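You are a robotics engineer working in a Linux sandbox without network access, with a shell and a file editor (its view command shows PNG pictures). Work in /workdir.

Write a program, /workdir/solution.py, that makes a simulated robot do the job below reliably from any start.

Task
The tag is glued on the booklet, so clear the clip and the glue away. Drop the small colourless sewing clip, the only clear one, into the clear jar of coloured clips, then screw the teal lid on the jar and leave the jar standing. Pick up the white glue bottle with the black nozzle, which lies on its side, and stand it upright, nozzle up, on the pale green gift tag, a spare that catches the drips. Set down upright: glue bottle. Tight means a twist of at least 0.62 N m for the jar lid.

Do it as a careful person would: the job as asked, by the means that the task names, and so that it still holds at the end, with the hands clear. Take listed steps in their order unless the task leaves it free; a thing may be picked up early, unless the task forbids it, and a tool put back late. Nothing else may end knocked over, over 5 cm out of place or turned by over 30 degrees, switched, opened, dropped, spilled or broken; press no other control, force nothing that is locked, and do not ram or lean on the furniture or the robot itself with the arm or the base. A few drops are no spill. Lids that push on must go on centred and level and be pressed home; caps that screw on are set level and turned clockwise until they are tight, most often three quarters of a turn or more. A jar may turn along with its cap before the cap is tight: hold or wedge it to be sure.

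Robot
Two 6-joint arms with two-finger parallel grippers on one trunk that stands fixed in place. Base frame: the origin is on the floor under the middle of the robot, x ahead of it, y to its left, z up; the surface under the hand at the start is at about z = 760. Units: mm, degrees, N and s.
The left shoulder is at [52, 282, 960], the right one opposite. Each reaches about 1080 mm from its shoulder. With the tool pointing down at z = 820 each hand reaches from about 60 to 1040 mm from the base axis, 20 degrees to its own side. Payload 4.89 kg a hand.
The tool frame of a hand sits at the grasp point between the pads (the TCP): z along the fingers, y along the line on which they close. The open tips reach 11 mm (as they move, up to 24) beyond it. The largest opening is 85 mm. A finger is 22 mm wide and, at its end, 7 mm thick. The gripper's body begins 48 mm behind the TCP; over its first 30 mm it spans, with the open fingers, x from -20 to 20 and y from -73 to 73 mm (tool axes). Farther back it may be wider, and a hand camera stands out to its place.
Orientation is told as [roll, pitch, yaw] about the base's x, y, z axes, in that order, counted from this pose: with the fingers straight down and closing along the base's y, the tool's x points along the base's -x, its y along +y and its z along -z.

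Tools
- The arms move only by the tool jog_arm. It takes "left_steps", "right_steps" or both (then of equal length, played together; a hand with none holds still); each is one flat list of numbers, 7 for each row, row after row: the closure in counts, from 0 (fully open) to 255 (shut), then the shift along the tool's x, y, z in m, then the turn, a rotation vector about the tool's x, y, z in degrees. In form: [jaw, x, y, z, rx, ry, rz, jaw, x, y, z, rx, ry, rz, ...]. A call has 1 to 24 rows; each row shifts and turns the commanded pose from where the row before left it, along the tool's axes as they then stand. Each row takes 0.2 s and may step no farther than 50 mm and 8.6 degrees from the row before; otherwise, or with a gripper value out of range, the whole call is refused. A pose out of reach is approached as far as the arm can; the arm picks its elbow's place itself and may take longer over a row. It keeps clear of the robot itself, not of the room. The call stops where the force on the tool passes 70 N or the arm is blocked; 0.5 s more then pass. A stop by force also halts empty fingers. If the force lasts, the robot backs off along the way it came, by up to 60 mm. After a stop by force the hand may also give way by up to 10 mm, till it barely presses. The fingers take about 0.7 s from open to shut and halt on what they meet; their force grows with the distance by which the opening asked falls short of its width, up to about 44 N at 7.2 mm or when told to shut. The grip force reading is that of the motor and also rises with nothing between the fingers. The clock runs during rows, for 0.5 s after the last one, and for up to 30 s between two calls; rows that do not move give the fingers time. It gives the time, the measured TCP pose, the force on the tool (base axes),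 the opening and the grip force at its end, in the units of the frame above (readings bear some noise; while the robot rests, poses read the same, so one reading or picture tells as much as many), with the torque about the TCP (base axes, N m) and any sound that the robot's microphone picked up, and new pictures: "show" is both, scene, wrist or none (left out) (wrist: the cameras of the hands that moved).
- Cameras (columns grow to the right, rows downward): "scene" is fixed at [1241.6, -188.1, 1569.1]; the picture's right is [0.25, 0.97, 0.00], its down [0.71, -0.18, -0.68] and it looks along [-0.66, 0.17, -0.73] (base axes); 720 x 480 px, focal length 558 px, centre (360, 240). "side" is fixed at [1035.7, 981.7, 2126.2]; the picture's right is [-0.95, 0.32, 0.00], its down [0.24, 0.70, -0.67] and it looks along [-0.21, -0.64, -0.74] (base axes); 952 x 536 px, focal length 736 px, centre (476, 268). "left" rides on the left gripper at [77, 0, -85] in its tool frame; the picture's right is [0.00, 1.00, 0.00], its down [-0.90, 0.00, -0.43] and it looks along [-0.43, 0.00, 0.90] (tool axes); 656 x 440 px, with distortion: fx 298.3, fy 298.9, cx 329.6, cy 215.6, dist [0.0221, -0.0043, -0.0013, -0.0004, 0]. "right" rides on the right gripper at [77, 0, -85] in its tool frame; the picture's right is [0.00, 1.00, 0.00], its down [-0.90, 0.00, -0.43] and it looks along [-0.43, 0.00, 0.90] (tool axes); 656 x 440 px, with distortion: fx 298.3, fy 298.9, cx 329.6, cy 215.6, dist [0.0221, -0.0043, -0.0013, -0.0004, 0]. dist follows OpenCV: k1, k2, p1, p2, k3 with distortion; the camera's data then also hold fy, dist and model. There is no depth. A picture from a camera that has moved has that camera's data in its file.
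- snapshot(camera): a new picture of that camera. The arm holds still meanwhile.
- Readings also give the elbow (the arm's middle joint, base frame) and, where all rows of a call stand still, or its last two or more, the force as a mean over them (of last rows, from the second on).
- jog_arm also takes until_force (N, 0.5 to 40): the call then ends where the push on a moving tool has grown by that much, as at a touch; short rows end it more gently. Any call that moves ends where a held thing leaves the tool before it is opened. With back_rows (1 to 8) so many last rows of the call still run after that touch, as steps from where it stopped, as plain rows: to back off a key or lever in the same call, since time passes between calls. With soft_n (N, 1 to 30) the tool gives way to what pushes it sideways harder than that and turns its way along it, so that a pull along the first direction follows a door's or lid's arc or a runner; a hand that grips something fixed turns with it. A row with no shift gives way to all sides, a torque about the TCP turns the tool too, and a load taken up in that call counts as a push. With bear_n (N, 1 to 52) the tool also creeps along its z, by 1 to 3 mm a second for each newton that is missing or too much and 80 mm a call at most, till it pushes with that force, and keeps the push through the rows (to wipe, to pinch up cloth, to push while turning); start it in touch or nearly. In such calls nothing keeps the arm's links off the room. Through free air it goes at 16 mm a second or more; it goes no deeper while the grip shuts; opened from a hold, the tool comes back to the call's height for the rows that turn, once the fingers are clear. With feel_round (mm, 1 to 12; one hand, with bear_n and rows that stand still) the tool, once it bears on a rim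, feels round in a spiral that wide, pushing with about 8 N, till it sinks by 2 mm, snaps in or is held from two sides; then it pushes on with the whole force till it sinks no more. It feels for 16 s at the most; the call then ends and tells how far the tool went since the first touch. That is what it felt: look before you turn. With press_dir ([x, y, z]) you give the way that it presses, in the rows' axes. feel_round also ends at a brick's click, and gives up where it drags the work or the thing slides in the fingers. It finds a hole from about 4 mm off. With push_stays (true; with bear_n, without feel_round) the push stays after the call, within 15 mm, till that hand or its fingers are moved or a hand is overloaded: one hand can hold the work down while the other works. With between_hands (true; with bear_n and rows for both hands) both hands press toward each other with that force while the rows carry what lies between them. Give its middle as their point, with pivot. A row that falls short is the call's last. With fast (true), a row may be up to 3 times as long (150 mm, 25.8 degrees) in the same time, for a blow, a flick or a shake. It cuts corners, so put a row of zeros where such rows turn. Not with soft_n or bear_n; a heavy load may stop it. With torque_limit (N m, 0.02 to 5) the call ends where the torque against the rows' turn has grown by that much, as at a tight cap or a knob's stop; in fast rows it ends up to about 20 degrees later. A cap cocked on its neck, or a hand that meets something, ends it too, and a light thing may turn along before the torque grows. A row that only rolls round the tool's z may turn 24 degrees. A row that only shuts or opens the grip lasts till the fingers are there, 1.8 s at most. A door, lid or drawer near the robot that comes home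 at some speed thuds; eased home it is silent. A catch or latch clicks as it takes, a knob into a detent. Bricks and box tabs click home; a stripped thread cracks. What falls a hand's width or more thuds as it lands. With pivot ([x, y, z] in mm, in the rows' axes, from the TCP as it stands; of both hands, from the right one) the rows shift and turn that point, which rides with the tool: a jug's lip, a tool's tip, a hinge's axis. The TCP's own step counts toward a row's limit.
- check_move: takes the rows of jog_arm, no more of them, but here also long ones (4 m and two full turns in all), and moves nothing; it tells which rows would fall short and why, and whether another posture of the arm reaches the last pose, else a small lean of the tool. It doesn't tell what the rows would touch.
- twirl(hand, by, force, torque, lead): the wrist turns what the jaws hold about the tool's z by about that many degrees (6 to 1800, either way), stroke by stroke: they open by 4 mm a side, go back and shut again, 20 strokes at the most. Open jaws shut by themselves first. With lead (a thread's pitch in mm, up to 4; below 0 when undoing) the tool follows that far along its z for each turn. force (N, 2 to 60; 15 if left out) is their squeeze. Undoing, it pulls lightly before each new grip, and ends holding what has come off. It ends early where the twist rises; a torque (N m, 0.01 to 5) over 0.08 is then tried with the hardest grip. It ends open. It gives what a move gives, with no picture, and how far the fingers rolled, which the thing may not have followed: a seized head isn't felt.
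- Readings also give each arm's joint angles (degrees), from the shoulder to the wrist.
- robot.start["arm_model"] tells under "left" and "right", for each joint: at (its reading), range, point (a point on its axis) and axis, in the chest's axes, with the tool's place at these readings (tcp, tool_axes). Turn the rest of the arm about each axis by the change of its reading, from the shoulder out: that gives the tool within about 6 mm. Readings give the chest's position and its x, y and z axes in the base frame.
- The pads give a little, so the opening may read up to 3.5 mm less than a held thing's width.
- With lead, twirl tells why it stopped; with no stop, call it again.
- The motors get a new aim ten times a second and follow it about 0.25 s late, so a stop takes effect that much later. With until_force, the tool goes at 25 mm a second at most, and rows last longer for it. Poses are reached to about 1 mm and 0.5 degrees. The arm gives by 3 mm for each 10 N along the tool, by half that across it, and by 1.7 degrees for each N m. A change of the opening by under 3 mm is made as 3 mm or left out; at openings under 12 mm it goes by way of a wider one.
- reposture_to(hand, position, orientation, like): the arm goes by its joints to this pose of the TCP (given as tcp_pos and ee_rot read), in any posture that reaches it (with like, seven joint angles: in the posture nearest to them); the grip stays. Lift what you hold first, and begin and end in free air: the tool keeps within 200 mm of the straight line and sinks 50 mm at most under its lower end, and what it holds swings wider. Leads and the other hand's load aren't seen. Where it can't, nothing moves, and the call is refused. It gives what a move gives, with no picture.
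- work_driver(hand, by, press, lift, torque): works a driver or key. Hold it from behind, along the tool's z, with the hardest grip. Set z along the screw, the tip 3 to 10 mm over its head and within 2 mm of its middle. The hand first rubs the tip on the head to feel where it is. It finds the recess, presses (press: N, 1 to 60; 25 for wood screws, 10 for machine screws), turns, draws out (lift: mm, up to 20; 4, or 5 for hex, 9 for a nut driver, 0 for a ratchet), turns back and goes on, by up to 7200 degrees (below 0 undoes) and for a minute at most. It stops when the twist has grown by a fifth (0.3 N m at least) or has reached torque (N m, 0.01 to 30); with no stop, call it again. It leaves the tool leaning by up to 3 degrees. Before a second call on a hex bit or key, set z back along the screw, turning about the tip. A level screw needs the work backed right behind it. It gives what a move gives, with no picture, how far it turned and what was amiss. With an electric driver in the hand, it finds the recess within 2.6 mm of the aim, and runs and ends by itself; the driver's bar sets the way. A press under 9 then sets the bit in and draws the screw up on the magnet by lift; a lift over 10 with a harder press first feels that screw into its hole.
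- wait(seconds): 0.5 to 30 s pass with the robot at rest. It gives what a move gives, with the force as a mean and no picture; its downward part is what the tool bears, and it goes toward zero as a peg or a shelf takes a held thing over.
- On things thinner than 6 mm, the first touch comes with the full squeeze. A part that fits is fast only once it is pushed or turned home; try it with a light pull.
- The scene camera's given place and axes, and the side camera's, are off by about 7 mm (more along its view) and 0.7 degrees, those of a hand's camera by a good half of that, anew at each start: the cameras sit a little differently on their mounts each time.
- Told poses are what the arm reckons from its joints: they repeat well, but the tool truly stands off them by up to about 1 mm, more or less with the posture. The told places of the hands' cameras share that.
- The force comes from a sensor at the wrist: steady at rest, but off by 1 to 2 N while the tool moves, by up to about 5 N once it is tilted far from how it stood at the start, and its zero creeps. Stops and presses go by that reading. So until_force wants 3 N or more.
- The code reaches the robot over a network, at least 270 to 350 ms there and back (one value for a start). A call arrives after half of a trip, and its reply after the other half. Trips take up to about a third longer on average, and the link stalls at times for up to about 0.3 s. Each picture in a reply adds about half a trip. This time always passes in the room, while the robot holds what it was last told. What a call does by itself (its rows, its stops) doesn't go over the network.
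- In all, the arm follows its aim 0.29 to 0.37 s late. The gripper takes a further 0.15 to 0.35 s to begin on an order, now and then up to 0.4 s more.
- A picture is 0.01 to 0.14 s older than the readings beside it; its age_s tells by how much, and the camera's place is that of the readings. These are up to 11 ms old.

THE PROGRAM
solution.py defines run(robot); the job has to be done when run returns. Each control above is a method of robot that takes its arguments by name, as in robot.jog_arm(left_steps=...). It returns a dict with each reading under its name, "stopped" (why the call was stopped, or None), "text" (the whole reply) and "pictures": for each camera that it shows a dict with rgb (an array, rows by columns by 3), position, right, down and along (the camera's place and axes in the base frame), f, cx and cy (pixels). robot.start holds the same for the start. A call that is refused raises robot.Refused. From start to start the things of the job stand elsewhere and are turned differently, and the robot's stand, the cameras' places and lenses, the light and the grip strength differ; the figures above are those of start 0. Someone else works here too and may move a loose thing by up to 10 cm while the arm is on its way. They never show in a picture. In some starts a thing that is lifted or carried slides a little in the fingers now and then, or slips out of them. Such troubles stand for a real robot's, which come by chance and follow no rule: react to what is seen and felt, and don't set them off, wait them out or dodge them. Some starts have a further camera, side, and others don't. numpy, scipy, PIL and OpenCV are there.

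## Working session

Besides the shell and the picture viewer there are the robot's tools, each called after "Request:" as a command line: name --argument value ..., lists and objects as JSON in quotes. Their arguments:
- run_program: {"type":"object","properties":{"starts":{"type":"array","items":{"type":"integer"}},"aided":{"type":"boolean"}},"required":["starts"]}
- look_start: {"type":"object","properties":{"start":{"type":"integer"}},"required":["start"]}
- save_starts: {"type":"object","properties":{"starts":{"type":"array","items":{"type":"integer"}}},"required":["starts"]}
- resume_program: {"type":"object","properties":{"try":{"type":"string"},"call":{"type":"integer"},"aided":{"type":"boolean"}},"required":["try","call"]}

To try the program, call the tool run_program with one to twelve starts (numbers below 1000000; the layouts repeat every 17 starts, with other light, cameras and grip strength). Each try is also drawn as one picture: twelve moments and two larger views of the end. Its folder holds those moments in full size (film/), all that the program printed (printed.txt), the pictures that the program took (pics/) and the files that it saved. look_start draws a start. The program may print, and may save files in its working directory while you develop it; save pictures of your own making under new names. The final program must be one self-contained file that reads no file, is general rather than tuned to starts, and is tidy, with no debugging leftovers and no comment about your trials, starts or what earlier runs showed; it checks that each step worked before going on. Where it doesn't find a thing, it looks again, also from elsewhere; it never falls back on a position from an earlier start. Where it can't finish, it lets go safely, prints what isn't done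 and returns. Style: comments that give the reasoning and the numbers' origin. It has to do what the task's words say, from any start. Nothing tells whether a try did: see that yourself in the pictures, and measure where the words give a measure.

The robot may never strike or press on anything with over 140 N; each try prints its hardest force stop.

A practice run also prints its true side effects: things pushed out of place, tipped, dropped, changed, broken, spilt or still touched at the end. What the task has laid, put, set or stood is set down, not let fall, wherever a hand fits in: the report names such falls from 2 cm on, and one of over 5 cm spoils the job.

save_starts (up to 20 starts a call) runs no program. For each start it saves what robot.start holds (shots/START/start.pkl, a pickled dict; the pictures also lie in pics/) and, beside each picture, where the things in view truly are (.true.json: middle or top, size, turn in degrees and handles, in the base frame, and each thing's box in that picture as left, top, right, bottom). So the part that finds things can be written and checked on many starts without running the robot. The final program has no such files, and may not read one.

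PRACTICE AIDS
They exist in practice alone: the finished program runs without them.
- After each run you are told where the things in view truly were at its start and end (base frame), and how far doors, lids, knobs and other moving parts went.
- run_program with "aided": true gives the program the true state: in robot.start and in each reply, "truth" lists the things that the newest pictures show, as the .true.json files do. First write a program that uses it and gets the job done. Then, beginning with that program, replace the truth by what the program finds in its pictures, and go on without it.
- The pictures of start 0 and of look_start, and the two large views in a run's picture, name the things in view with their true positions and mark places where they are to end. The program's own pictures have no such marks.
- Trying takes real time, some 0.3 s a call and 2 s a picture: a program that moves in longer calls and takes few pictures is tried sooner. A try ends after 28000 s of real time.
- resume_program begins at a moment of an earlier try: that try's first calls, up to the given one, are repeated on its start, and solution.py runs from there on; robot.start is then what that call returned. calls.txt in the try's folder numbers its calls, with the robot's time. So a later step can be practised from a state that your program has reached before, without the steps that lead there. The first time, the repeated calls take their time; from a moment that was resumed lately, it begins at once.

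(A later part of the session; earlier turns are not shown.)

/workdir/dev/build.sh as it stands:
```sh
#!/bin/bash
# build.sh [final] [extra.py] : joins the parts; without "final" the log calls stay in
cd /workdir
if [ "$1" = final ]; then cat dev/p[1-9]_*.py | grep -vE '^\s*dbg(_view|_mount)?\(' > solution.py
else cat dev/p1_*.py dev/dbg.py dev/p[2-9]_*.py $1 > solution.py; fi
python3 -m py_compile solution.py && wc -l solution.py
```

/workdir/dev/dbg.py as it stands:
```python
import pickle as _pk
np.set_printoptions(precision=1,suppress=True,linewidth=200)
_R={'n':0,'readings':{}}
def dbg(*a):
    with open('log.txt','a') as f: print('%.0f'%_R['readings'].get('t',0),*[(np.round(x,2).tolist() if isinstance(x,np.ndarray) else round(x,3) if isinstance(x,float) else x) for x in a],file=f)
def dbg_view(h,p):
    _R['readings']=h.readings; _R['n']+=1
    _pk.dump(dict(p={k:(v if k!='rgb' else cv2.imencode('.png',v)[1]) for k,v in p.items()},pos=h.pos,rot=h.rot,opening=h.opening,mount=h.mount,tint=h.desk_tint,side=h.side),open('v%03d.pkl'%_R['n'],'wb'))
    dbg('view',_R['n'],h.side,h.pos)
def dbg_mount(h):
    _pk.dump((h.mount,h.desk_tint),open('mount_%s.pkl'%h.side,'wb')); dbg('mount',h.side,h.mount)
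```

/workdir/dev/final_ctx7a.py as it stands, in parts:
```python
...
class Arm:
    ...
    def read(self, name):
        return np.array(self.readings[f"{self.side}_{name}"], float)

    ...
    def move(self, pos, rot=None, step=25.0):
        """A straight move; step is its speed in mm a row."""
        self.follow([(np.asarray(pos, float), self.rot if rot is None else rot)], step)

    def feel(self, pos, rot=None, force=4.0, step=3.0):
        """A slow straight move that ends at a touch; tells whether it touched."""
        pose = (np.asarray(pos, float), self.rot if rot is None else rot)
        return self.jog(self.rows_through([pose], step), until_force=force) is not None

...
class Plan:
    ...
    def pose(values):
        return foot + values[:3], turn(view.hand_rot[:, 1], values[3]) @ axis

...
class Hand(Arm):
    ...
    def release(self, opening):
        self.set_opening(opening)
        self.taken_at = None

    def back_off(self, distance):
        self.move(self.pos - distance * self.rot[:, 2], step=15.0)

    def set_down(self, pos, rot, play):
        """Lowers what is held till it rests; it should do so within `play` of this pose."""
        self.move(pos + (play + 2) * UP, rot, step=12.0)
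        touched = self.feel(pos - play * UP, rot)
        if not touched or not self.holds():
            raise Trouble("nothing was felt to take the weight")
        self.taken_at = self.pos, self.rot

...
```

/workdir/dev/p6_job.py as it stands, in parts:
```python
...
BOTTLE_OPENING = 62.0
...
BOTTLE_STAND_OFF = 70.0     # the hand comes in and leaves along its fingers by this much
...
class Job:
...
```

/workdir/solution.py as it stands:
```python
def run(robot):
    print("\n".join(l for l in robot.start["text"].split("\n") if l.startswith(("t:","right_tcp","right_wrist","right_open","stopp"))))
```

Request:
resume_program --try "038_start76" --call 172

```text
start 76: the program ran to its end; ended at 316 s after 0 calls; force stops 0; side effects: glue bottle is still touched; picture: runs/041_start76/film.png
truly, at the start (base frame, mm): sewing clip middle [866.0, 163.0, 765.0], turned 31.0 degrees; clip jar middle [700.0, 30.0, 793.0], turned -90.0 degrees; glue bottle middle [901.0, 14.0, 782.0], turned 146.0 degrees; plain gift tag middle [635.0, -296.0, 760.0], turned 159.0 degrees; tag end middle [645.0, -271.0, 760.0], turned to 0.0 degrees (shut 0.0, open 80.0); jar lid middle [700.0, 160.0, 766.0], turned -90.0 degrees; clip jaw middle [699.0, 26.0, 789.0], turned to -0.0 degrees (shut 0.0, open 32.0)
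truly, at the end (base frame, mm): sewing clip middle [690.0, 32.0, 784.0], turned 12.0 degrees; clip jar middle [699.0, 30.0, 793.0], turned -89.0 degrees; glue bottle middle [682.0, -147.0, 833.0], turned 145.0 degrees; plain gift tag middle [635.0, -296.0, 760.0], turned 159.0 degrees; tag end middle [645.0, -271.0, 760.0], turned to 0.0 degrees (shut 0.0, open 80.0); jar lid middle [699.0, 30.0, 822.0], turned 11.0 degrees; clip jaw middle [707.0, 22.0, 779.0], turned to -0.0 degrees (shut 0.0, open 32.0); clip jaw middle [706.0, 28.0, 789.0], turned to -0.0 degrees (shut 0.0, open 32.0); sewing clip middle [705.0, 25.0, 779.0], turned 0.0 degrees; sewing clip middle [709.0, 29.0, 789.0], turned -93.0 degrees; clip jaw middle [687.0, 28.0, 769.0], turned to -0.0 degrees (shut 0.0, open 32.0); clip jaw middle [690.0, 34.0, 787.0], turned to -0.0 degrees (shut 0.0, open 32.0); sewing clip middle [698.0, 30.0, 769.0], turned 90.0 degrees; sewing clip middle [689.0, 30.0, 769.0], turned -92.0 degrees; clip jaw middle [714.0, 28.0, 769.0], turned to -0.0 degrees (shut 0.0, open 32.0); clip jaw middle [701.0, 32.0, 769.0], turned to -0.0 degrees (shut 0.0, open 32.0)
truly, parts that move: tag end turns from 0 (shut) to 80 (open) degrees: 0 at the start, 0 to 0 on the way, 0 at the end; clip jaw turns from 0 (shut) to 32 (open) degrees: -0 at the start, -0 to -0 on the way, -0 at the end; clip jaw turns from 0 (shut) to 32 (open) degrees: -0 at the start, -0 to -0 on the way, -0 at the end; clip jaw turns from 0 (shut) to 32 (open) degrees: -0 at the start, -0 to -0 on the way, -0 at the end; clip jaw turns from 0 (shut) to 32 (open) degrees: -0 at the start, -0 to -0 on the way, -0 at the end; clip jaw turns from 0 (shut) to 32 (open) degrees: -0 at the start, -0 to -0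 on the way, -0 at the end; clip jaw turns from 0 (shut) to 32 (open) degrees: -0 at the start, -0 to -0 on the way, -0 at the end; tin lid turns from 0 (shut) to 115 (open) degrees: -0 at the start, -0 to -0 on the way, -0 at the end
t: 315.5
right_tcp_pos: [667.4, -168.8, 841.7]
right_wrist_force: [-0.3, 0.9, -1.6]
right_wrist_torque: [-0.1, -0.05, -0.11]
right_opening: 36.4
```

```bash
cd /workdir && cp dev/final_ctx7a.py solution.py && grep -n "def set_down" -A9 dev/p*.py
```

```text
dev/p5_hand.py:82:    def set_down(self, pos, rot, play):
dev/p5_hand.py-83-        """Lowers what is held till it rests; it should do so within `play` of this pose."""
dev/p5_hand.py-84-        self.move(pos + (play + 2) * UP, rot, step=12.0)
dev/p5_hand.py-85-        touched = self.feel(pos - play * UP, rot)
dev/p5_hand.py-86-        dbg("set_down", touched, self.pos - pos, self.read("wrist_force"), self.read("wrist_torque"))
dev/p5_hand.py-87-        if not touched or not self.holds():
dev/p5_hand.py-88-            raise Trouble("nothing was felt to take the weight")
dev/p5_hand.py-89-        self.taken_at = self.pos, self.rot
dev/p5_hand.py-90-
dev/p5_hand.py-91-    def put_back(self):
```

View /workdir/runs/038_start68/film.png

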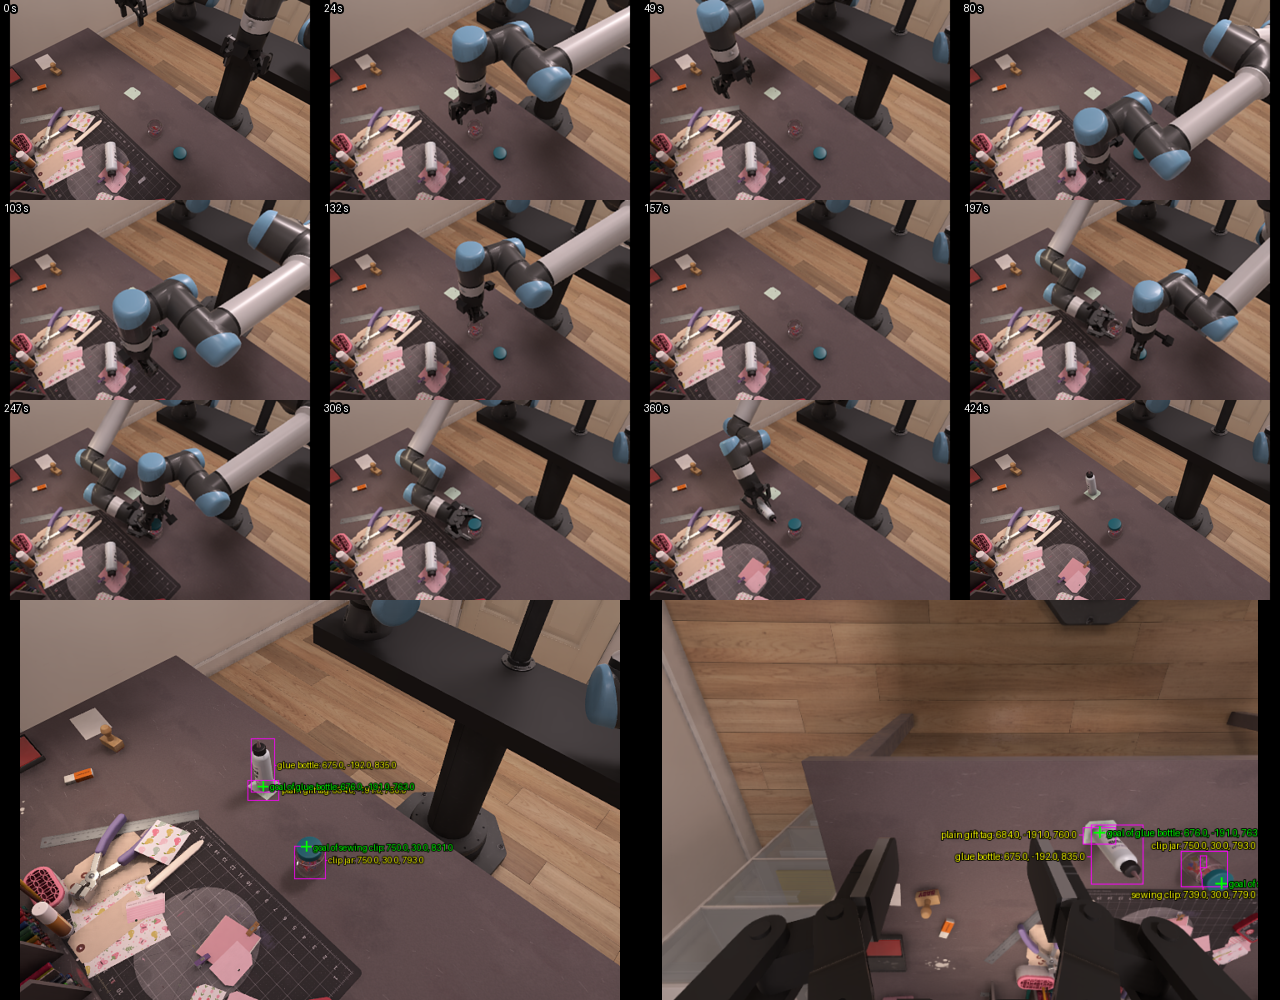

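View /workdir/runs/038_start69/film.png

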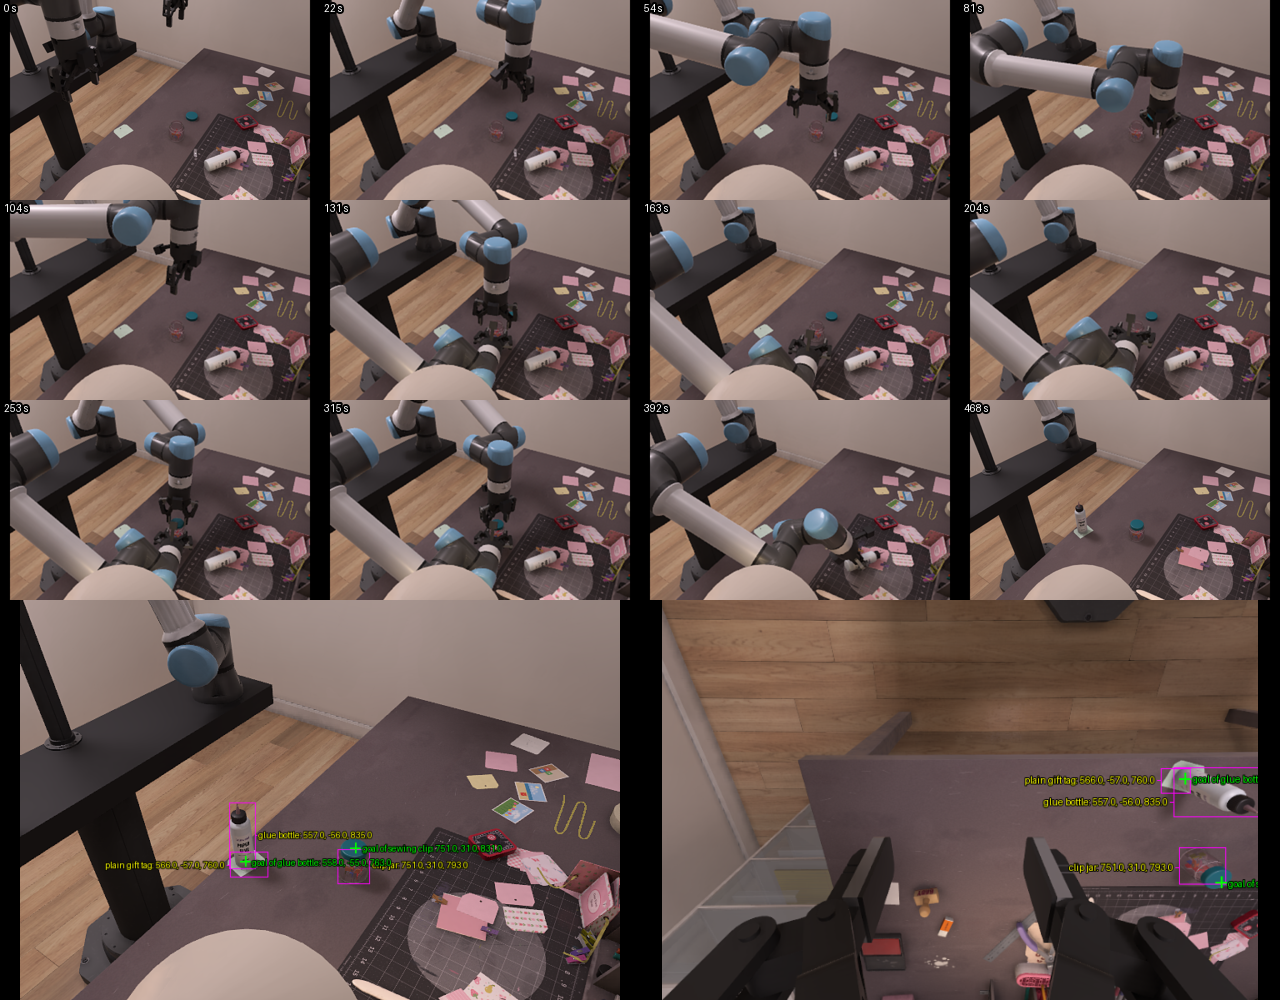

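```bash
cd /workdir && python3 - <<'E'
p='dev/p5_hand.py'; s=open(p).read()
old='''        """Lowers what is held till it rests; it should do so within `play` of this pose."""
        self.move(pos + (play + 2) * UP, rot, step=12.0)
        touched = self.feel(pos - play * UP, rot)
'''
new='''        """Lowers what is held till it rests: within `play` of this pose, or sooner if it has slid in the fingers."""
        near = pos + (play + 2) * UP
        self.move(at(pos, max(self.pos[2], near[2])), rot, step=12.0)
        # A thing that hangs askew lands on one end first, and takes more than a touch to be laid flat.
        touched = self.feel(near, rot, force=10.0) or self.feel(pos - play * UP, rot)
'''
assert old in s; open(p,'w').write(s.replace(old,new))
E
grep -n "def lid_is_caught" -A6 dev/p6_job.py; sed -n 420,810p solution.py
```

```text
355:    def lid_is_caught(self, hand):
356-        """Lifts the lid off the neck, but not where it would pull the jar up with it."""
357-        caught = hand.feel(hand.pos + 12 * UP, force=12.0)
358-        dbg("caught", caught, hand.pos, hand.read("wrist_force"))
359-        return caught
360-
361-    def lid_in_hand(self, hand, view):
WORK_MIDDLE, WORK_HALF = (800.0, 0.0), 480.0        # the part of the desk that the hands can reach
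CLIP_LENGTH, CLIP_WIDTH = 27.0, 10.0
CLIP_FLAT = CLIP_WIDTH, 0.88                        # its width from above, and the share of that box that it fills
CLIP_ON_SIDE = 12.0, 0.6                            # a wedge
WORST_MISFIT = 3.5                                  # in units of each measure's usual scatter
JAR_RADIUS, JAR_HEIGHT = 29.0, 66.0
JAR_GLINTS = [(46.5, 28.5, 90), (54.2, 21.8, 180)]  # height, radius, and arc either side of the camera
LID_RADIUS, LID_HEIGHT = 26.0, 12.0
LID_PROFILE = [(0.0, 24.8), (10.3, 25.4), (12.7, 24.2)]      # height and radius, fitted to its silhouettes
BOTTLE_RADIUS, BOTTLE_LENGTH = 19.5, 150.0
BODY_PROFILE = [(0.0, 17.0), (2.5, BOTTLE_RADIUS), (101.0, BOTTLE_RADIUS), (106.0, 17.5), (109.5, 13.0)]
BODY_MIDDLE = 55.0                                  # from the base
CAP_PROFILE = [(110.0, 14.0), (125.0, 14.0)]
LYING_LEVEL = 781.0                                 # of the bottle's axis: 1 mm more on the mat, 1 mm less off it


def disc(diameter):
    return cv2.getStructuringElement(cv2.MORPH_ELLIPSE, (int(diameter) | 1,) * 2)


def opened(image, diameter):
    """The image without its bright features narrower than the diameter."""
    kind = np.uint8 if image.dtype == bool else np.float32
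    return cv2.morphologyEx(image.astype(kind), cv2.MORPH_OPEN, disc(diameter))


def blobs(mask, least, most=np.inf):
    """The connected parts of a mask with an area within these bounds, holes filled."""
    outlines, _ = cv2.findContours(mask.astype(np.uint8), cv2.RETR_EXTERNAL, cv2.CHAIN_APPROX_NONE)
    for outline in outlines:
        if least <= cv2.contourArea(outline) <= most:
            yield cv2.drawContours(np.zeros(mask.shape, np.uint8), [outline], -1, 1, -1), outline[:, 0]


def box_of(plan, outline):
    """Middle, length, width and azimuth of the smallest rectangle round an outline in a plan."""
    corners = plan.place(cv2.boxPoints(cv2.minAreaRect(outline)))
    short, long = sorted((corners[1] - corners[0], corners[2] - corners[1]), key=np.linalg.norm)
    return corners.mean(0), np.linalg.norm(long) + plan.cell, np.linalg.norm(short) + plan.cell, azimuth(long)


def lathed(profile, foot, axis):
    """Points on a round body, given as (height, radius) pairs."""
    across = unit(np.cross(axis, [0.3, 0.5, 0.8] if abs(axis[2]) < 0.4 else [1.0, 0.0, 0.0]))
    angles = np.radians(np.arange(0, 360, 10))[:, None]
    ring = np.cos(angles) * across + np.sin(angles) * np.cross(axis, across)
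    return np.vstack([foot + height * axis + radius * ring for height, radius in profile])


def silhouette(view, points):
    """The corners of a convex body's outline in the picture."""
    pixels = view.pixels(points)
    return pixels[cv2.convexHull(pixels.astype(np.float32), returnPoints=False)[:, 0]]


def outside(corners, pixels):
    """How far each pixel lies outside a silhouette; below zero within it."""
    sides = np.roll(corners, -1, 0) - corners
    normals = sides[:, ::-1] * (1, -1) / np.maximum(np.linalg.norm(sides, axis=1), 1e-9)[:, None]
    return (pixels @ normals.T - np.sum(corners * normals, 1)).max(1)


def fit_outline(view, outline, profile, pose, guess, leeway, cover=None):
    """Places a round convex body so that its silhouette runs along an outline in the picture.

    pose(values) gives its foot and axis; leeway is how far each value is expected to lie from the guess; cover is
    the profile of a part in front. Returns the pose and the share of its visible edge that the outline bears out.
    """
    free = cv2.erode(view.clear, disc(7), borderValue=0)
    edge = outline[free[outline[:, 1], outline[:, 0]] > 0].astype(float)
    values = guess = np.asarray(guess, float)
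    if len(edge) < 30:
        return pose(guess), 0.0

    def corners(part, candidate):
        return silhouette(view, lathed(part, *pose(candidate)))

    def misses(candidate):
        off = outside(corners(profile, candidate), edge)
        if cover:
            off = np.maximum(off, -outside(corners(cover, candidate), edge))
        return np.r_[off + 1.0, (candidate - guess) / leeway]       # an outline's pixels lie just inside

    for tolerance in (8.0, 1.5):
        values = least_squares(misses, values, loss="cauchy", f_scale=tolerance, max_nfev=40).x
    drawn = cv2.polylines(np.zeros_like(free), [np.round(corners(profile, values)).astype(np.int32)], True, 1) & free
    if cover:
        cv2.fillConvexPoly(drawn, np.round(corners(cover, values)).astype(np.int32), 0)
    far_from_edge = np.ones_like(free)
    far_from_edge[outline[:, 1], outline[:, 0]] = 0
    distances = cv2.distanceTransform(far_from_edge, cv2.DIST_L2, 3)[drawn > 0]
    allowed = max(2.0, 1.5 * view.lens[0, 0] / np.linalg.norm(pose(values)[0] - view.pos))      # 1.5 mm
    return pose(values), float(np.mean(distances <= allowed)) if len(distances) >= 30 else 0.0


def in_sight(view, points):
    """The share of these points that the view shows."""
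    return float(view.sample(points[None])[3].mean())


def teal_outlines(view):
    """Outlines of the teal things, less the notches where a lamp's reflection dulls the colour."""
    teal = (view.red < -0.3) & (view.blue > view.red + 0.25) & (view.blue < 0.25) & (view.clear > 0)
    outlines = [outline for _, outline in blobs(opened(teal, 3), 250)]
    return [outline[outside(cv2.convexHull(outline)[:, 0], outline) > -1.5] for outline in outlines]


def find_lid(view, foot=DESK):
    """The middle of the lid's lower edge, if it lies level at that height, or None."""
    found = []
    for outline in teal_outlines(view):
        guess = view.on_level(outline, foot + LID_HEIGHT / 2)
        if not 40 < np.ptp(guess[:, :2], axis=0).max() < 85:
            continue
        pose, share = fit_outline(view, outline, LID_PROFILE, lambda v: (at(v, foot), UP), guess.mean(0)[:2], 20.0)
        if share > 0.6 and in_sight(view, lathed(LID_PROFILE, *pose)) > 0.7:
            found.append((share, pose[0]))
    return max(found, key=lambda item: item[0])[1] if found else None


def find_lid_near(view, foot, axis):
    """Foot and axis of the lid at the fingers, or None. It is expected in about the given pose, but may have
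    slid along the pads or tipped between them."""
    expected = silhouette(view, lathed(LID_PROFILE, foot, axis))
    outlines = [outline for outline in teal_outlines(view) if outside(expected, outline.mean(0)[None]) < 0]
    if not outlines:
        return None

    def pose(values):
        return foot + values[:3], turn(view.hand_rot[:, 1], values[3]) @ axis

    found, share = fit_outline(view, np.vstack(outlines), LID_PROFILE, pose, np.zeros(4), 5.0)
    return found if share > 0.6 else None


def glint_strength(view, middles):
    """For each supposed place of the jar, how well the two thin bright rings show that its glass makes where
    it bends: round the shoulder, on the camera's side only, and round the foot of the neck."""
    total, count = 0.0, 0
    facing = azimuth(view.pos - middles.mean(0))
    for height, radius, arc in JAR_GLINTS:
        ring = np.array([heading(facing + angle) for angle in range(-arc, arc, 5)])
        samples = [view.sample(middles[:, None] + height * UP + r * ring) for r in (radius - 2, radius, radius + 2)]
        within, on, beyond = (sample[2] for sample in samples)
        seen = samples[0][3] & samples[2][3]
        total = total + np.sum(np.clip(on - np.maximum(within, beyond), -0.05, 0.15) * seen, 1)
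        count += len(ring)
    return total / count


def jar_near(view, place, reach):
    """The best place for the jar within reach of a place, and how strongly its rings show there."""
    for half, step in ((reach, 1.0), (1.0, 0.2)):
        steps = np.arange(-half, half + step / 2, step)
        middles = place + np.array([(x, y, 0.0) for x in steps for y in steps])
        strengths = glint_strength(view, middles)
        place = middles[np.argmax(strengths)]
    return place, float(strengths.max())


def find_jar(view, last=None):
    """The middle of the open jar's foot, or None: the rings round a small patch of strong reds. Glare can wash
    the reds out, so the place where it was last seen is tried too."""
    plan = Plan(view, WORK_MIDDLE, WORK_HALF, DESK + 14, 2.0)
    reds = cv2.morphologyEx(((plan.red > 0.3) & plan.seen).astype(np.uint8), cv2.MORPH_CLOSE, disc(7))
    guesses = [box_of(plan, outline)[0] for _, outline in blobs(reds, 25, 500)] + ([] if last is None else [last])
    found = [jar_near(view, at(guess, DESK), 16) for guess in guesses]
    place, strength = max(found, key=lambda item: item[1], default=(None, 0.0))
    return place if strength > 0.03 else None


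def light_spots(plan):
    """How much lighter than all round them things of the clip's width are. Thinner things, like the mat's lines and
    figures, are taken out first."""
    solid = opened(plan.light, 5 / plan.cell)
    return solid - opened(solid, 21 / plan.cell)


def is_new(place, earlier_views):
    """Whether most of these views had no light spot within 10 mm of a place."""
    plans = [Plan(view, place, 35, MAT + 4) for view in earlier_views]
    spots = [light_spots(plan)[25:46, 25:46].max() for plan in plans if plan.seen[20:51, 20:51].all()]
    return not spots or np.median(spots) < 0.3


def find_clips(view, middle, half, shape):
    """What might be the clear clip, the likeliest first, as (misfit, place, azimuth of its length).

    It shows as a solid colourless bar, lighter than all round it.
    """
    plan = Plan(view, middle, half, MAT + 4, 1.0 if half > 150 else 0.5)
    lighter = light_spots(plan)
    found = []
    for level in (0.15, 0.3, 0.5, 0.7):         # from a clip on the desk to one on the black mat
        for blob, outline in blobs((lighter > level) & plan.seen, 130 / plan.cell ** 2, 600 / plan.cell ** 2):
            place, length, width, direction = box_of(plan, outline)
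            inside = blob > 0
            around = (cv2.dilate(blob, disc(10 / plan.cell)) > 0) & (cv2.dilate(blob, disc(4 / plan.cell)) == 0)
            red, blue = plan.red[inside], plan.blue[inside]
            colourless = np.mean((np.abs(red + 0.11) < 0.09) & (np.abs(blue) < 0.08))
            contrast = np.median(plan.light[inside]) - plan.light[around]
            if colourless < 0.8 or not plan.seen[around].all() or np.mean(contrast > 0.15) < 0.6:
                continue
            # The jaw stands up to 12 mm high, so the clip looks longer or wider when seen at a slant.
            slant = (place - view.pos)[:2] / (view.pos[2] - MAT)
            extra_length, extra_width = (7 * abs(slant @ heading(direction + a)[:2]) for a in (0, 90))
            fill = inside.sum() * plan.cell ** 2 / (length * width)
            misfit = np.linalg.norm([(length - CLIP_LENGTH - extra_length) / (3 + extra_length / 2),
                                     (width - shape[0] - extra_width) / (2 + extra_width / 2),
                                     (fill - shape[1]) / 0.1, (np.median(red) + 0.11) / 0.04, np.median(blue) / 0.05])
            if misfit < WORST_MISFIT:
                found.append((float(misfit), place, direction))
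    return distinct(found)


def distinct(clips, doubt=lambda clip: clip[0]):
    """The least doubtful of each group of clips that are in the same place, in that order."""
    clips = sorted(clips, key=doubt)
    return [clip for i, clip in enumerate(clips) if all(apart(clip[1], other[1]) > 12 for other in clips[:i])]


def likeliest_clips(sightings):
    """The few places where most views agree on a clip; a chance likeness seldom holds from another side."""
    def doubt(clip):
        return sum(other[0] - WORST_MISFIT for other in sightings if apart(other[1], clip[1]) < 8) + clip[0]

    return distinct(sightings, doubt)[:4]


def tag_green(red, blue, light):
    """Where these colours are the tag's. Overexposed, it comes out white."""
    return (red < -0.14) & (blue > -0.22) & (blue < np.where(light > np.log(250), 0.05, -0.035))


def find_tag(view):
    """The middle of the pale green tag, 63 by 55 mm, or None; of several, the greenest."""
    plan = Plan(view, WORK_MIDDLE, WORK_HALF, DESK, 1.5)
    green = opened(tag_green(plan.red, plan.blue, plan.light) & plan.seen, 3)
    found = []
    for blob, outline in blobs(green, 2300 / plan.cell ** 2, 4000 / plan.cell ** 2):
        place, length, width, _ = box_of(plan, outline)
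        if abs(length - 64) < 6 and abs(width - 56) < 6:
            found.append((-np.median(plan.blue[blob > 0]), place))
    return max(found, key=lambda item: item[0])[1] if found else None


def on_tag(view, base):
    """Whether the bottle standing here is on the middle of the tag: green shows round its foot, but no farther
    out than the tag's corners would reach."""
    hide_bottle(view, base, UP)
    red, blue, light, seen = view.sample(np.array([lathed([(0.0, radius)], base, UP) for radius in (25.0, 46.0)]))
    near, far = np.sum(tag_green(red, blue, light) & seen, 1) / np.maximum(seen.sum(1), 8)
    return near > 0.7 and far < 0.15


def white_outlines(view):
    """Outlines of the large white things. The label's letters may notch them, which the fit bears."""
    # The bottle's flanks take on the colours of the room; the green tag lacks both red and blue.
    white = (view.red < -0.08) & (view.red > -0.4) & (view.blue > -0.12) & (view.blue < 0.12) & (view.clear > 0)
    white &= (view.red > -0.17) | (view.blue > -0.06) | (view.light > np.log(250))
    if white.sum() < 500:
        return []
    white &= view.light > np.percentile(view.light[white], 95) - 0.7
    white = cv2.morphologyEx(white.astype(np.uint8), cv2.MORPH_CLOSE, disc(3))
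    return [outline for _, outline in blobs(opened(white, 7), 700)]


def cap_darkness(view, base, axis):
    """How much darker than the body the picture is where the cap of a bottle in this pose would be."""
    across = unit(np.cross(view.pos - base, axis))
    facing = np.cross(axis, across)
    cap, body = (view.sample(np.array([[base + along * axis + 10 * facing + aside * across for aside in (-7, 0, 7)]
                                       for along in heights]))
                 for heights in ((114, 117, 120), range(10, 101, 10)))
    if not cap[3].all() or body[3].mean() < 0.6:
        return 0.0
    return float(np.percentile(body[2][body[3]], 70) - np.percentile(cap[2], 30))       # both have glints and print


def cap_sharpness(view, base, axis):
    """How sharp an outline the cap of a lying bottle shows: about 0.3 on the desk and 0.15 on the black mat. The soft
    shadow beyond the base can be as dark, but stays under 0.1. Zero unless both ends are in sight."""
    if in_sight(view, base + np.array([[-16], [-6], [115], [125]]) * axis) < 1:
        return 0.0
    (low, radius), (high, _) = CAP_PROFILE
    across = unit(np.cross(view.pos - base, axis))
    far_half = np.cross(across, axis) * np.sign((view.pos - base) @ axis - high)
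    angles, heights = np.radians(np.linspace(-50, 50, 7))[:, None], np.linspace(low + 4, high - 2, 7)[:, None]
    edges = np.array([heights * axis - radius * across, heights * axis + radius * across,
                      high * axis + radius * (np.sin(angles) * across + np.cos(angles) * far_half)])
    outwards = np.array([-across, across, axis])[:, None]
    shifts = np.array([along * axis + aside * across for along in range(-5, 6) for aside in range(-3, 4)])
    inner, outer = (view.sample(base + shifts[:, None] + (edges + by * outwards).reshape(-1, 3)) for by in (-1.5, 1.5))
    return float(np.mean(np.clip(outer[2] - inner[2], -0.3, 0.3) * (inner[3] & outer[3]), 1).max())


def find_bottle(view):
    """The middle of the bottle's base and the direction of its nozzle, lying or standing, or None."""
    def lying(values):
        return at(values, LYING_LEVEL) - BODY_MIDDLE * heading(values[2]), heading(values[2])

    def standing(values):
        return at(values, DESK), UP

    found = []
    for outline in white_outlines(view):
        flat = view.on_level(outline, LYING_LEVEL)[:, :2]
        length = np.linalg.svd(flat - flat.mean(0), full_matrices=False)[2][0]
        candidates = [(standing, view.on_level(outline, DESK + 65)[:, :2].mean(0), CAP_PROFILE)]
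        if 85 < np.ptp(flat @ length) < 190:
            candidates += [(lying, [*(flat.min(0) + flat.max(0)) / 2, azimuth(way * length)], None) for way in (1, -1)]
        for attitude, guess, cover in candidates:
            pose, share = fit_outline(view, outline, BODY_PROFILE, attitude, guess, 20.0, cover)
            darkness = cap_darkness(view, *pose)
            # A standing bottle's cap shows against its own shoulder, so its darkness says enough.
            sharpness = 0.15 if attitude is standing else cap_sharpness(view, *pose)
            foot_seen = in_sight(view, lathed(BODY_PROFILE[:1], *pose))
            if share > 0.6 and darkness > 1.0 and sharpness > 0.08 and foot_seen > 0.7:
                found.append((share + darkness / 2 + 4 * sharpness, pose))
    return max(found, key=lambda item: item[0])[1] if found else None


def body_middle(base, axis):
    return base + BODY_MIDDLE * axis


def hide_bottle(view, base, axis):
    """Masks the bottle with 2 mm to spare; it mirrors the tag's green."""
    view.hide(lathed([(-1.0, BOTTLE_RADIUS + 2), (CAP_PROFILE[-1][0], BOTTLE_RADIUS + 2)], base, axis))


def lies_at(view, base, axis):
    """Whether the bottle lies within 7 mm of this pose just below the hand. That is judged by the end of its white
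    body that is on the camera's side, since the hand shades the rest."""
    end, outwards = (106.0, axis) if axis @ view.hand_rot[:, 0] > 0 else (1.5, -axis)
    crest = np.array([base + end * axis + BOTTLE_RADIUS * turn(axis, angle) @ UP for angle in (-15, 0, 15)])
    red, blue, light, _ = view.sample(np.array([crest - 7 * outwards, crest + 7 * outwards]))
    contrast = light[0] - light[1] + 2 * np.hypot(red[0] - red[1], blue[0] - blue[1])
    return np.all(red[0] < -0.05) and np.all(contrast > 0.35)


def find_upright_bottle(view, base, axis):
    """Base and axis of an upright bottle close in front of the hand, or None.

    It is in the hand's shadow there and no lighter than the desk, so its two straight sides are sought as edges.
    How far apart they show tells how near it is at each height, and so how it leans.
    """
    across = view.hand_rot[:, 1]
    ahead = np.cross(axis, across)
    heights = np.arange(6.0, 96.0, 2.0)[:, None]
    best = np.zeros(3)
    for spans, steps in (((4, 12, 14), (0.5, 1.0, 1.0)), ((0.5, 1, 1), (0.25, 0.25, 0.25))):
        ranges = (np.arange(-span, span + step / 2, step) for span, step in zip(spans, steps))
        candidates = best + np.array(list(itertools.product(*ranges)))
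        aside, nearer, lean = candidates.T[..., None, None]
        middles = base + heights * axis + aside * across + (nearer + np.radians(lean) * (heights - 40)) * ahead
        sight = middles - view.pos
        sight -= (sight @ axis)[..., None] * axis
        distance = np.linalg.norm(sight, axis=-1, keepdims=True)
        to_side = np.cross(axis, sight) / np.sqrt(distance ** 2 - BOTTLE_RADIUS ** 2)
        strengths = []
        for side in (-1, 1):
            inner, outer = (view.sample(middles + side * (BOTTLE_RADIUS + by) * to_side) for by in (-0.7, 0.7))
            step = np.abs(inner[2] - outer[2]) + 2 * np.abs(inner[0] - outer[0])
            seen = outer[3] & outer[3][len(candidates) // 2]
            strengths.append(np.sum(np.sqrt(step) * seen, 1) / np.maximum(seen.sum(1), 12))
        best = candidates[np.argmax(strengths[0] + strengths[1])]
    if min(strengths[0].max(), strengths[1].max()) < 0.35:
        return None
    aside, nearer, lean = best
    return base + aside * across + (nearer - 40 * np.radians(lean)) * ahead, unit(axis + np.radians(lean) * ahead)


def bare_desk(view):
    """A function that gives, for points, the distance to the nearest spot that isn't seen to be bare desk."""
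    plan = Plan(view, WORK_MIDDLE, WORK_HALF, DESK, 4.0)
    red, blue, light = (cv2.medianBlur(image, 3) for image in (plan.red, plan.blue, plan.light))
    bare = (np.abs(red) < 0.08) & (np.abs(blue) < 0.1) & plan.seen
    if bare.any():
        bare &= np.abs(light - np.median(light[bare])) < 0.35
    room = ndimage.distance_transform_edt(np.pad(bare, 1))[1:-1, 1:-1] * plan.cell
    return lambda points: ndimage.map_coordinates(room, ((points[:, :2] - plan.corner) / plan.cell).T, order=1)


# ---------------------------------------------------------------------------------------------
# The hands

SAFE = DESK + 135           # TCP height at which the fingertips, and a lid in them, clear the jar by 40 mm


class Hand(Arm):
```

```bash
cd /workdir && python3 - <<'E'
p='dev/p6_job.py'; s=open(p).read()
old='''        caught = hand.feel(hand.pos + 12 * UP, force=12.0)
        dbg("caught", caught, hand.pos, hand.read("wrist_force"))
        return caught
'''
new='''        return hand.feel(hand.pos + 12 * UP, force=12.0)
'''
assert old in s; open(p,'w').write(s.replace(old,new))
E
cat > dev/sd.py <<'E'

# ---- practice only: the set-down from a resumed moment
def run(robot):
    class R:
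        Refused=robot.Refused
        def __getattr__(s,k): return getattr(robot,k)
        def jog_arm(s,**k):
            r=robot.jog_arm(**k); print(r['t'],r['stopped'],r['right_tcp_pos'],r['right_wrist_force'],r['right_opening']); return r
    r=R(); r.start=dict(robot.start); r.start['pictures']={k:robot.snapshot(camera=k)['pictures'][k] for k in('left','right')}
    job=Job(r); h=job.right; h.closure=255; h.taken_at=h.pos,h.rot
    try:
        h.set_down(np.array([668.,-168.,789.]),h.rot,12.0)
    except Trouble as t: print(t)
    h.release(BOTTLE_OPENING); h.back_off(BOTTLE_STAND_OFF)
E
dev/build.sh dev/sd.py
```

```text
1730 solution.py
```

Request:
resume_program --try "038_start76" --call 172

```text
start 76: the program ran to its end; ended at 328 s after 7 calls; force stops 0; side effects: none; picture: runs/042_start76/film.png
truly, at the start (base frame, mm): sewing clip middle [866.0, 163.0, 765.0], turned 31.0 degrees; clip jar middle [700.0, 30.0, 793.0], turned -90.0 degrees; glue bottle middle [901.0, 14.0, 782.0], turned 146.0 degrees; plain gift tag middle [635.0, -296.0, 760.0], turned 159.0 degrees; tag end middle [645.0, -271.0, 760.0], turned to 0.0 degrees (shut 0.0, open 80.0); jar lid middle [700.0, 160.0, 766.0], turned -90.0 degrees; clip jaw middle [699.0, 26.0, 789.0], turned to -0.0 degrees (shut 0.0, open 32.0)
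truly, at the end (base frame, mm): sewing clip middle [690.0, 32.0, 784.0], turned 12.0 degrees; clip jar middle [699.0, 30.0, 793.0], turned -89.0 degrees; glue bottle middle [683.0, -147.0, 779.0], turned 145.0 degrees; plain gift tag middle [635.0, -296.0, 760.0], turned 159.0 degrees; tag end middle [645.0, -271.0, 760.0], turned to 0.0 degrees (shut 0.0, open 80.0); jar lid middle [699.0, 30.0, 822.0], turned 11.0 degrees; clip jaw middle [707.0, 22.0, 779.0], turned to -0.0 degrees (shut 0.0, open 32.0); pear card middle [875.0, -218.0, 776.0], turned 23.0 degrees; clip jaw middle [687.0, 28.0, 769.0], turned to -0.0 degrees (shut 0.0, open 32.0); clip jaw middle [690.0, 34.0, 787.0], turned to -0.0 degrees (shut 0.0, open 32.0); sewing clip middle [709.0, 29.0, 789.0], turned -93.0 degrees; sewing clip middle [698.0, 30.0, 769.0], turned 90.0 degrees; sewing clip middle [689.0, 30.0, 769.0], turned -92.0 degrees; clip jaw middle [714.0, 28.0, 769.0], turned to -0.0 degrees (shut 0.0, open 32.0); clip jaw middle [701.0, 32.0, 769.0], turned to -0.0 degrees (shut 0.0, open 32.0); sewing clip middle [716.0, 30.0, 769.0], turned -89.0 degrees
truly, parts that move: tag end turns from 0 (shut) to 80 (open) degrees: 0 at the start, 0 to 0 on the way, 0 at the end; clip jaw turns from 0 (shut) to 32 (open) degrees: -0 at the start, -0 to -0 on the way, -0 at the end; clip jaw turns from 0 (shut) to 32 (open) degrees: -0 at the start, -0 to -0 on the way, -0 at the end; clip jaw turns from 0 (shut) to 32 (open) degrees: 1.7 at the start, 1.7 to 1.7 on the way, 1.7 at the end; clip jaw turns from 0 (shut) to 32 (open) degrees: -0 at the start, -0 to -0 on the way, -0 at the end; clip jaw turns from 0 (shut) to 32 (open) degrees: -0 at the start, -0 to -0 on the way, -0 at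 the end; clip jaw turns from 0 (shut) to 32 (open) degrees: -0 at the start, -0 to -0 on the way, -0 at the end; clip jaw turns from 0 (shut) to 32 (open) degrees: -0 at the start, -0 to -0 on the way, -0 at the end
317.8 None [668.1, -167.6, 840.9] [-0.6, 0.6, -1.4] 36.4
321.4 None [667.8, -167.5, 802.9] [-0.9, 1.0, -0.8] 36.4
323.7 stopped in row 7 (right hand): the force on the tool changed by as much as was asked; the commanded pose now lies on the row's line, as far along as the tool got [667.8, -168.1, 788.5] [-0.7, 0.8, -1.4] 36.4
325.6 None [667.9, -168.0, 788.7] [-0.5, 0.8, -0.2] 61.6
327.7 None [644.5, -201.0, 845.6] [-0.8, 1.2, -0.5] 61.6
```

```bash
cd /workdir && dev/build.sh final && cp solution.py dev/final_ctx7b.py && diff dev/final_ctx7a.py solution.py; awk 'length>120' solution.py | wc -l; python3 -m pyflakes solution.py 2>/dev/null
```

```text
1679 solution.py
883,885c883,887
<         """Lowers what is held till it rests; it should do so within `play` of this pose."""
<         self.move(pos + (play + 2) * UP, rot, step=12.0)
<         touched = self.feel(pos - play * UP, rot)
---
>         """Lowers what is held till it rests: within `play` of this pose, or sooner if it has slid in the fingers."""
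>         near = pos + (play + 2) * UP
>         self.move(at(pos, max(self.pos[2], near[2])), rot, step=12.0)
>         # A thing that hangs askew lands on one end first, and takes more than a touch to be laid flat.
>         touched = self.feel(near, rot, force=10.0) or self.feel(pos - play * UP, rot)
1293,1294c1295
<         caught = hand.feel(hand.pos + 12 * UP, force=12.0)
<         return caught
---
>         return hand.feel(hand.pos + 12 * UP, force=12.0)
0
```

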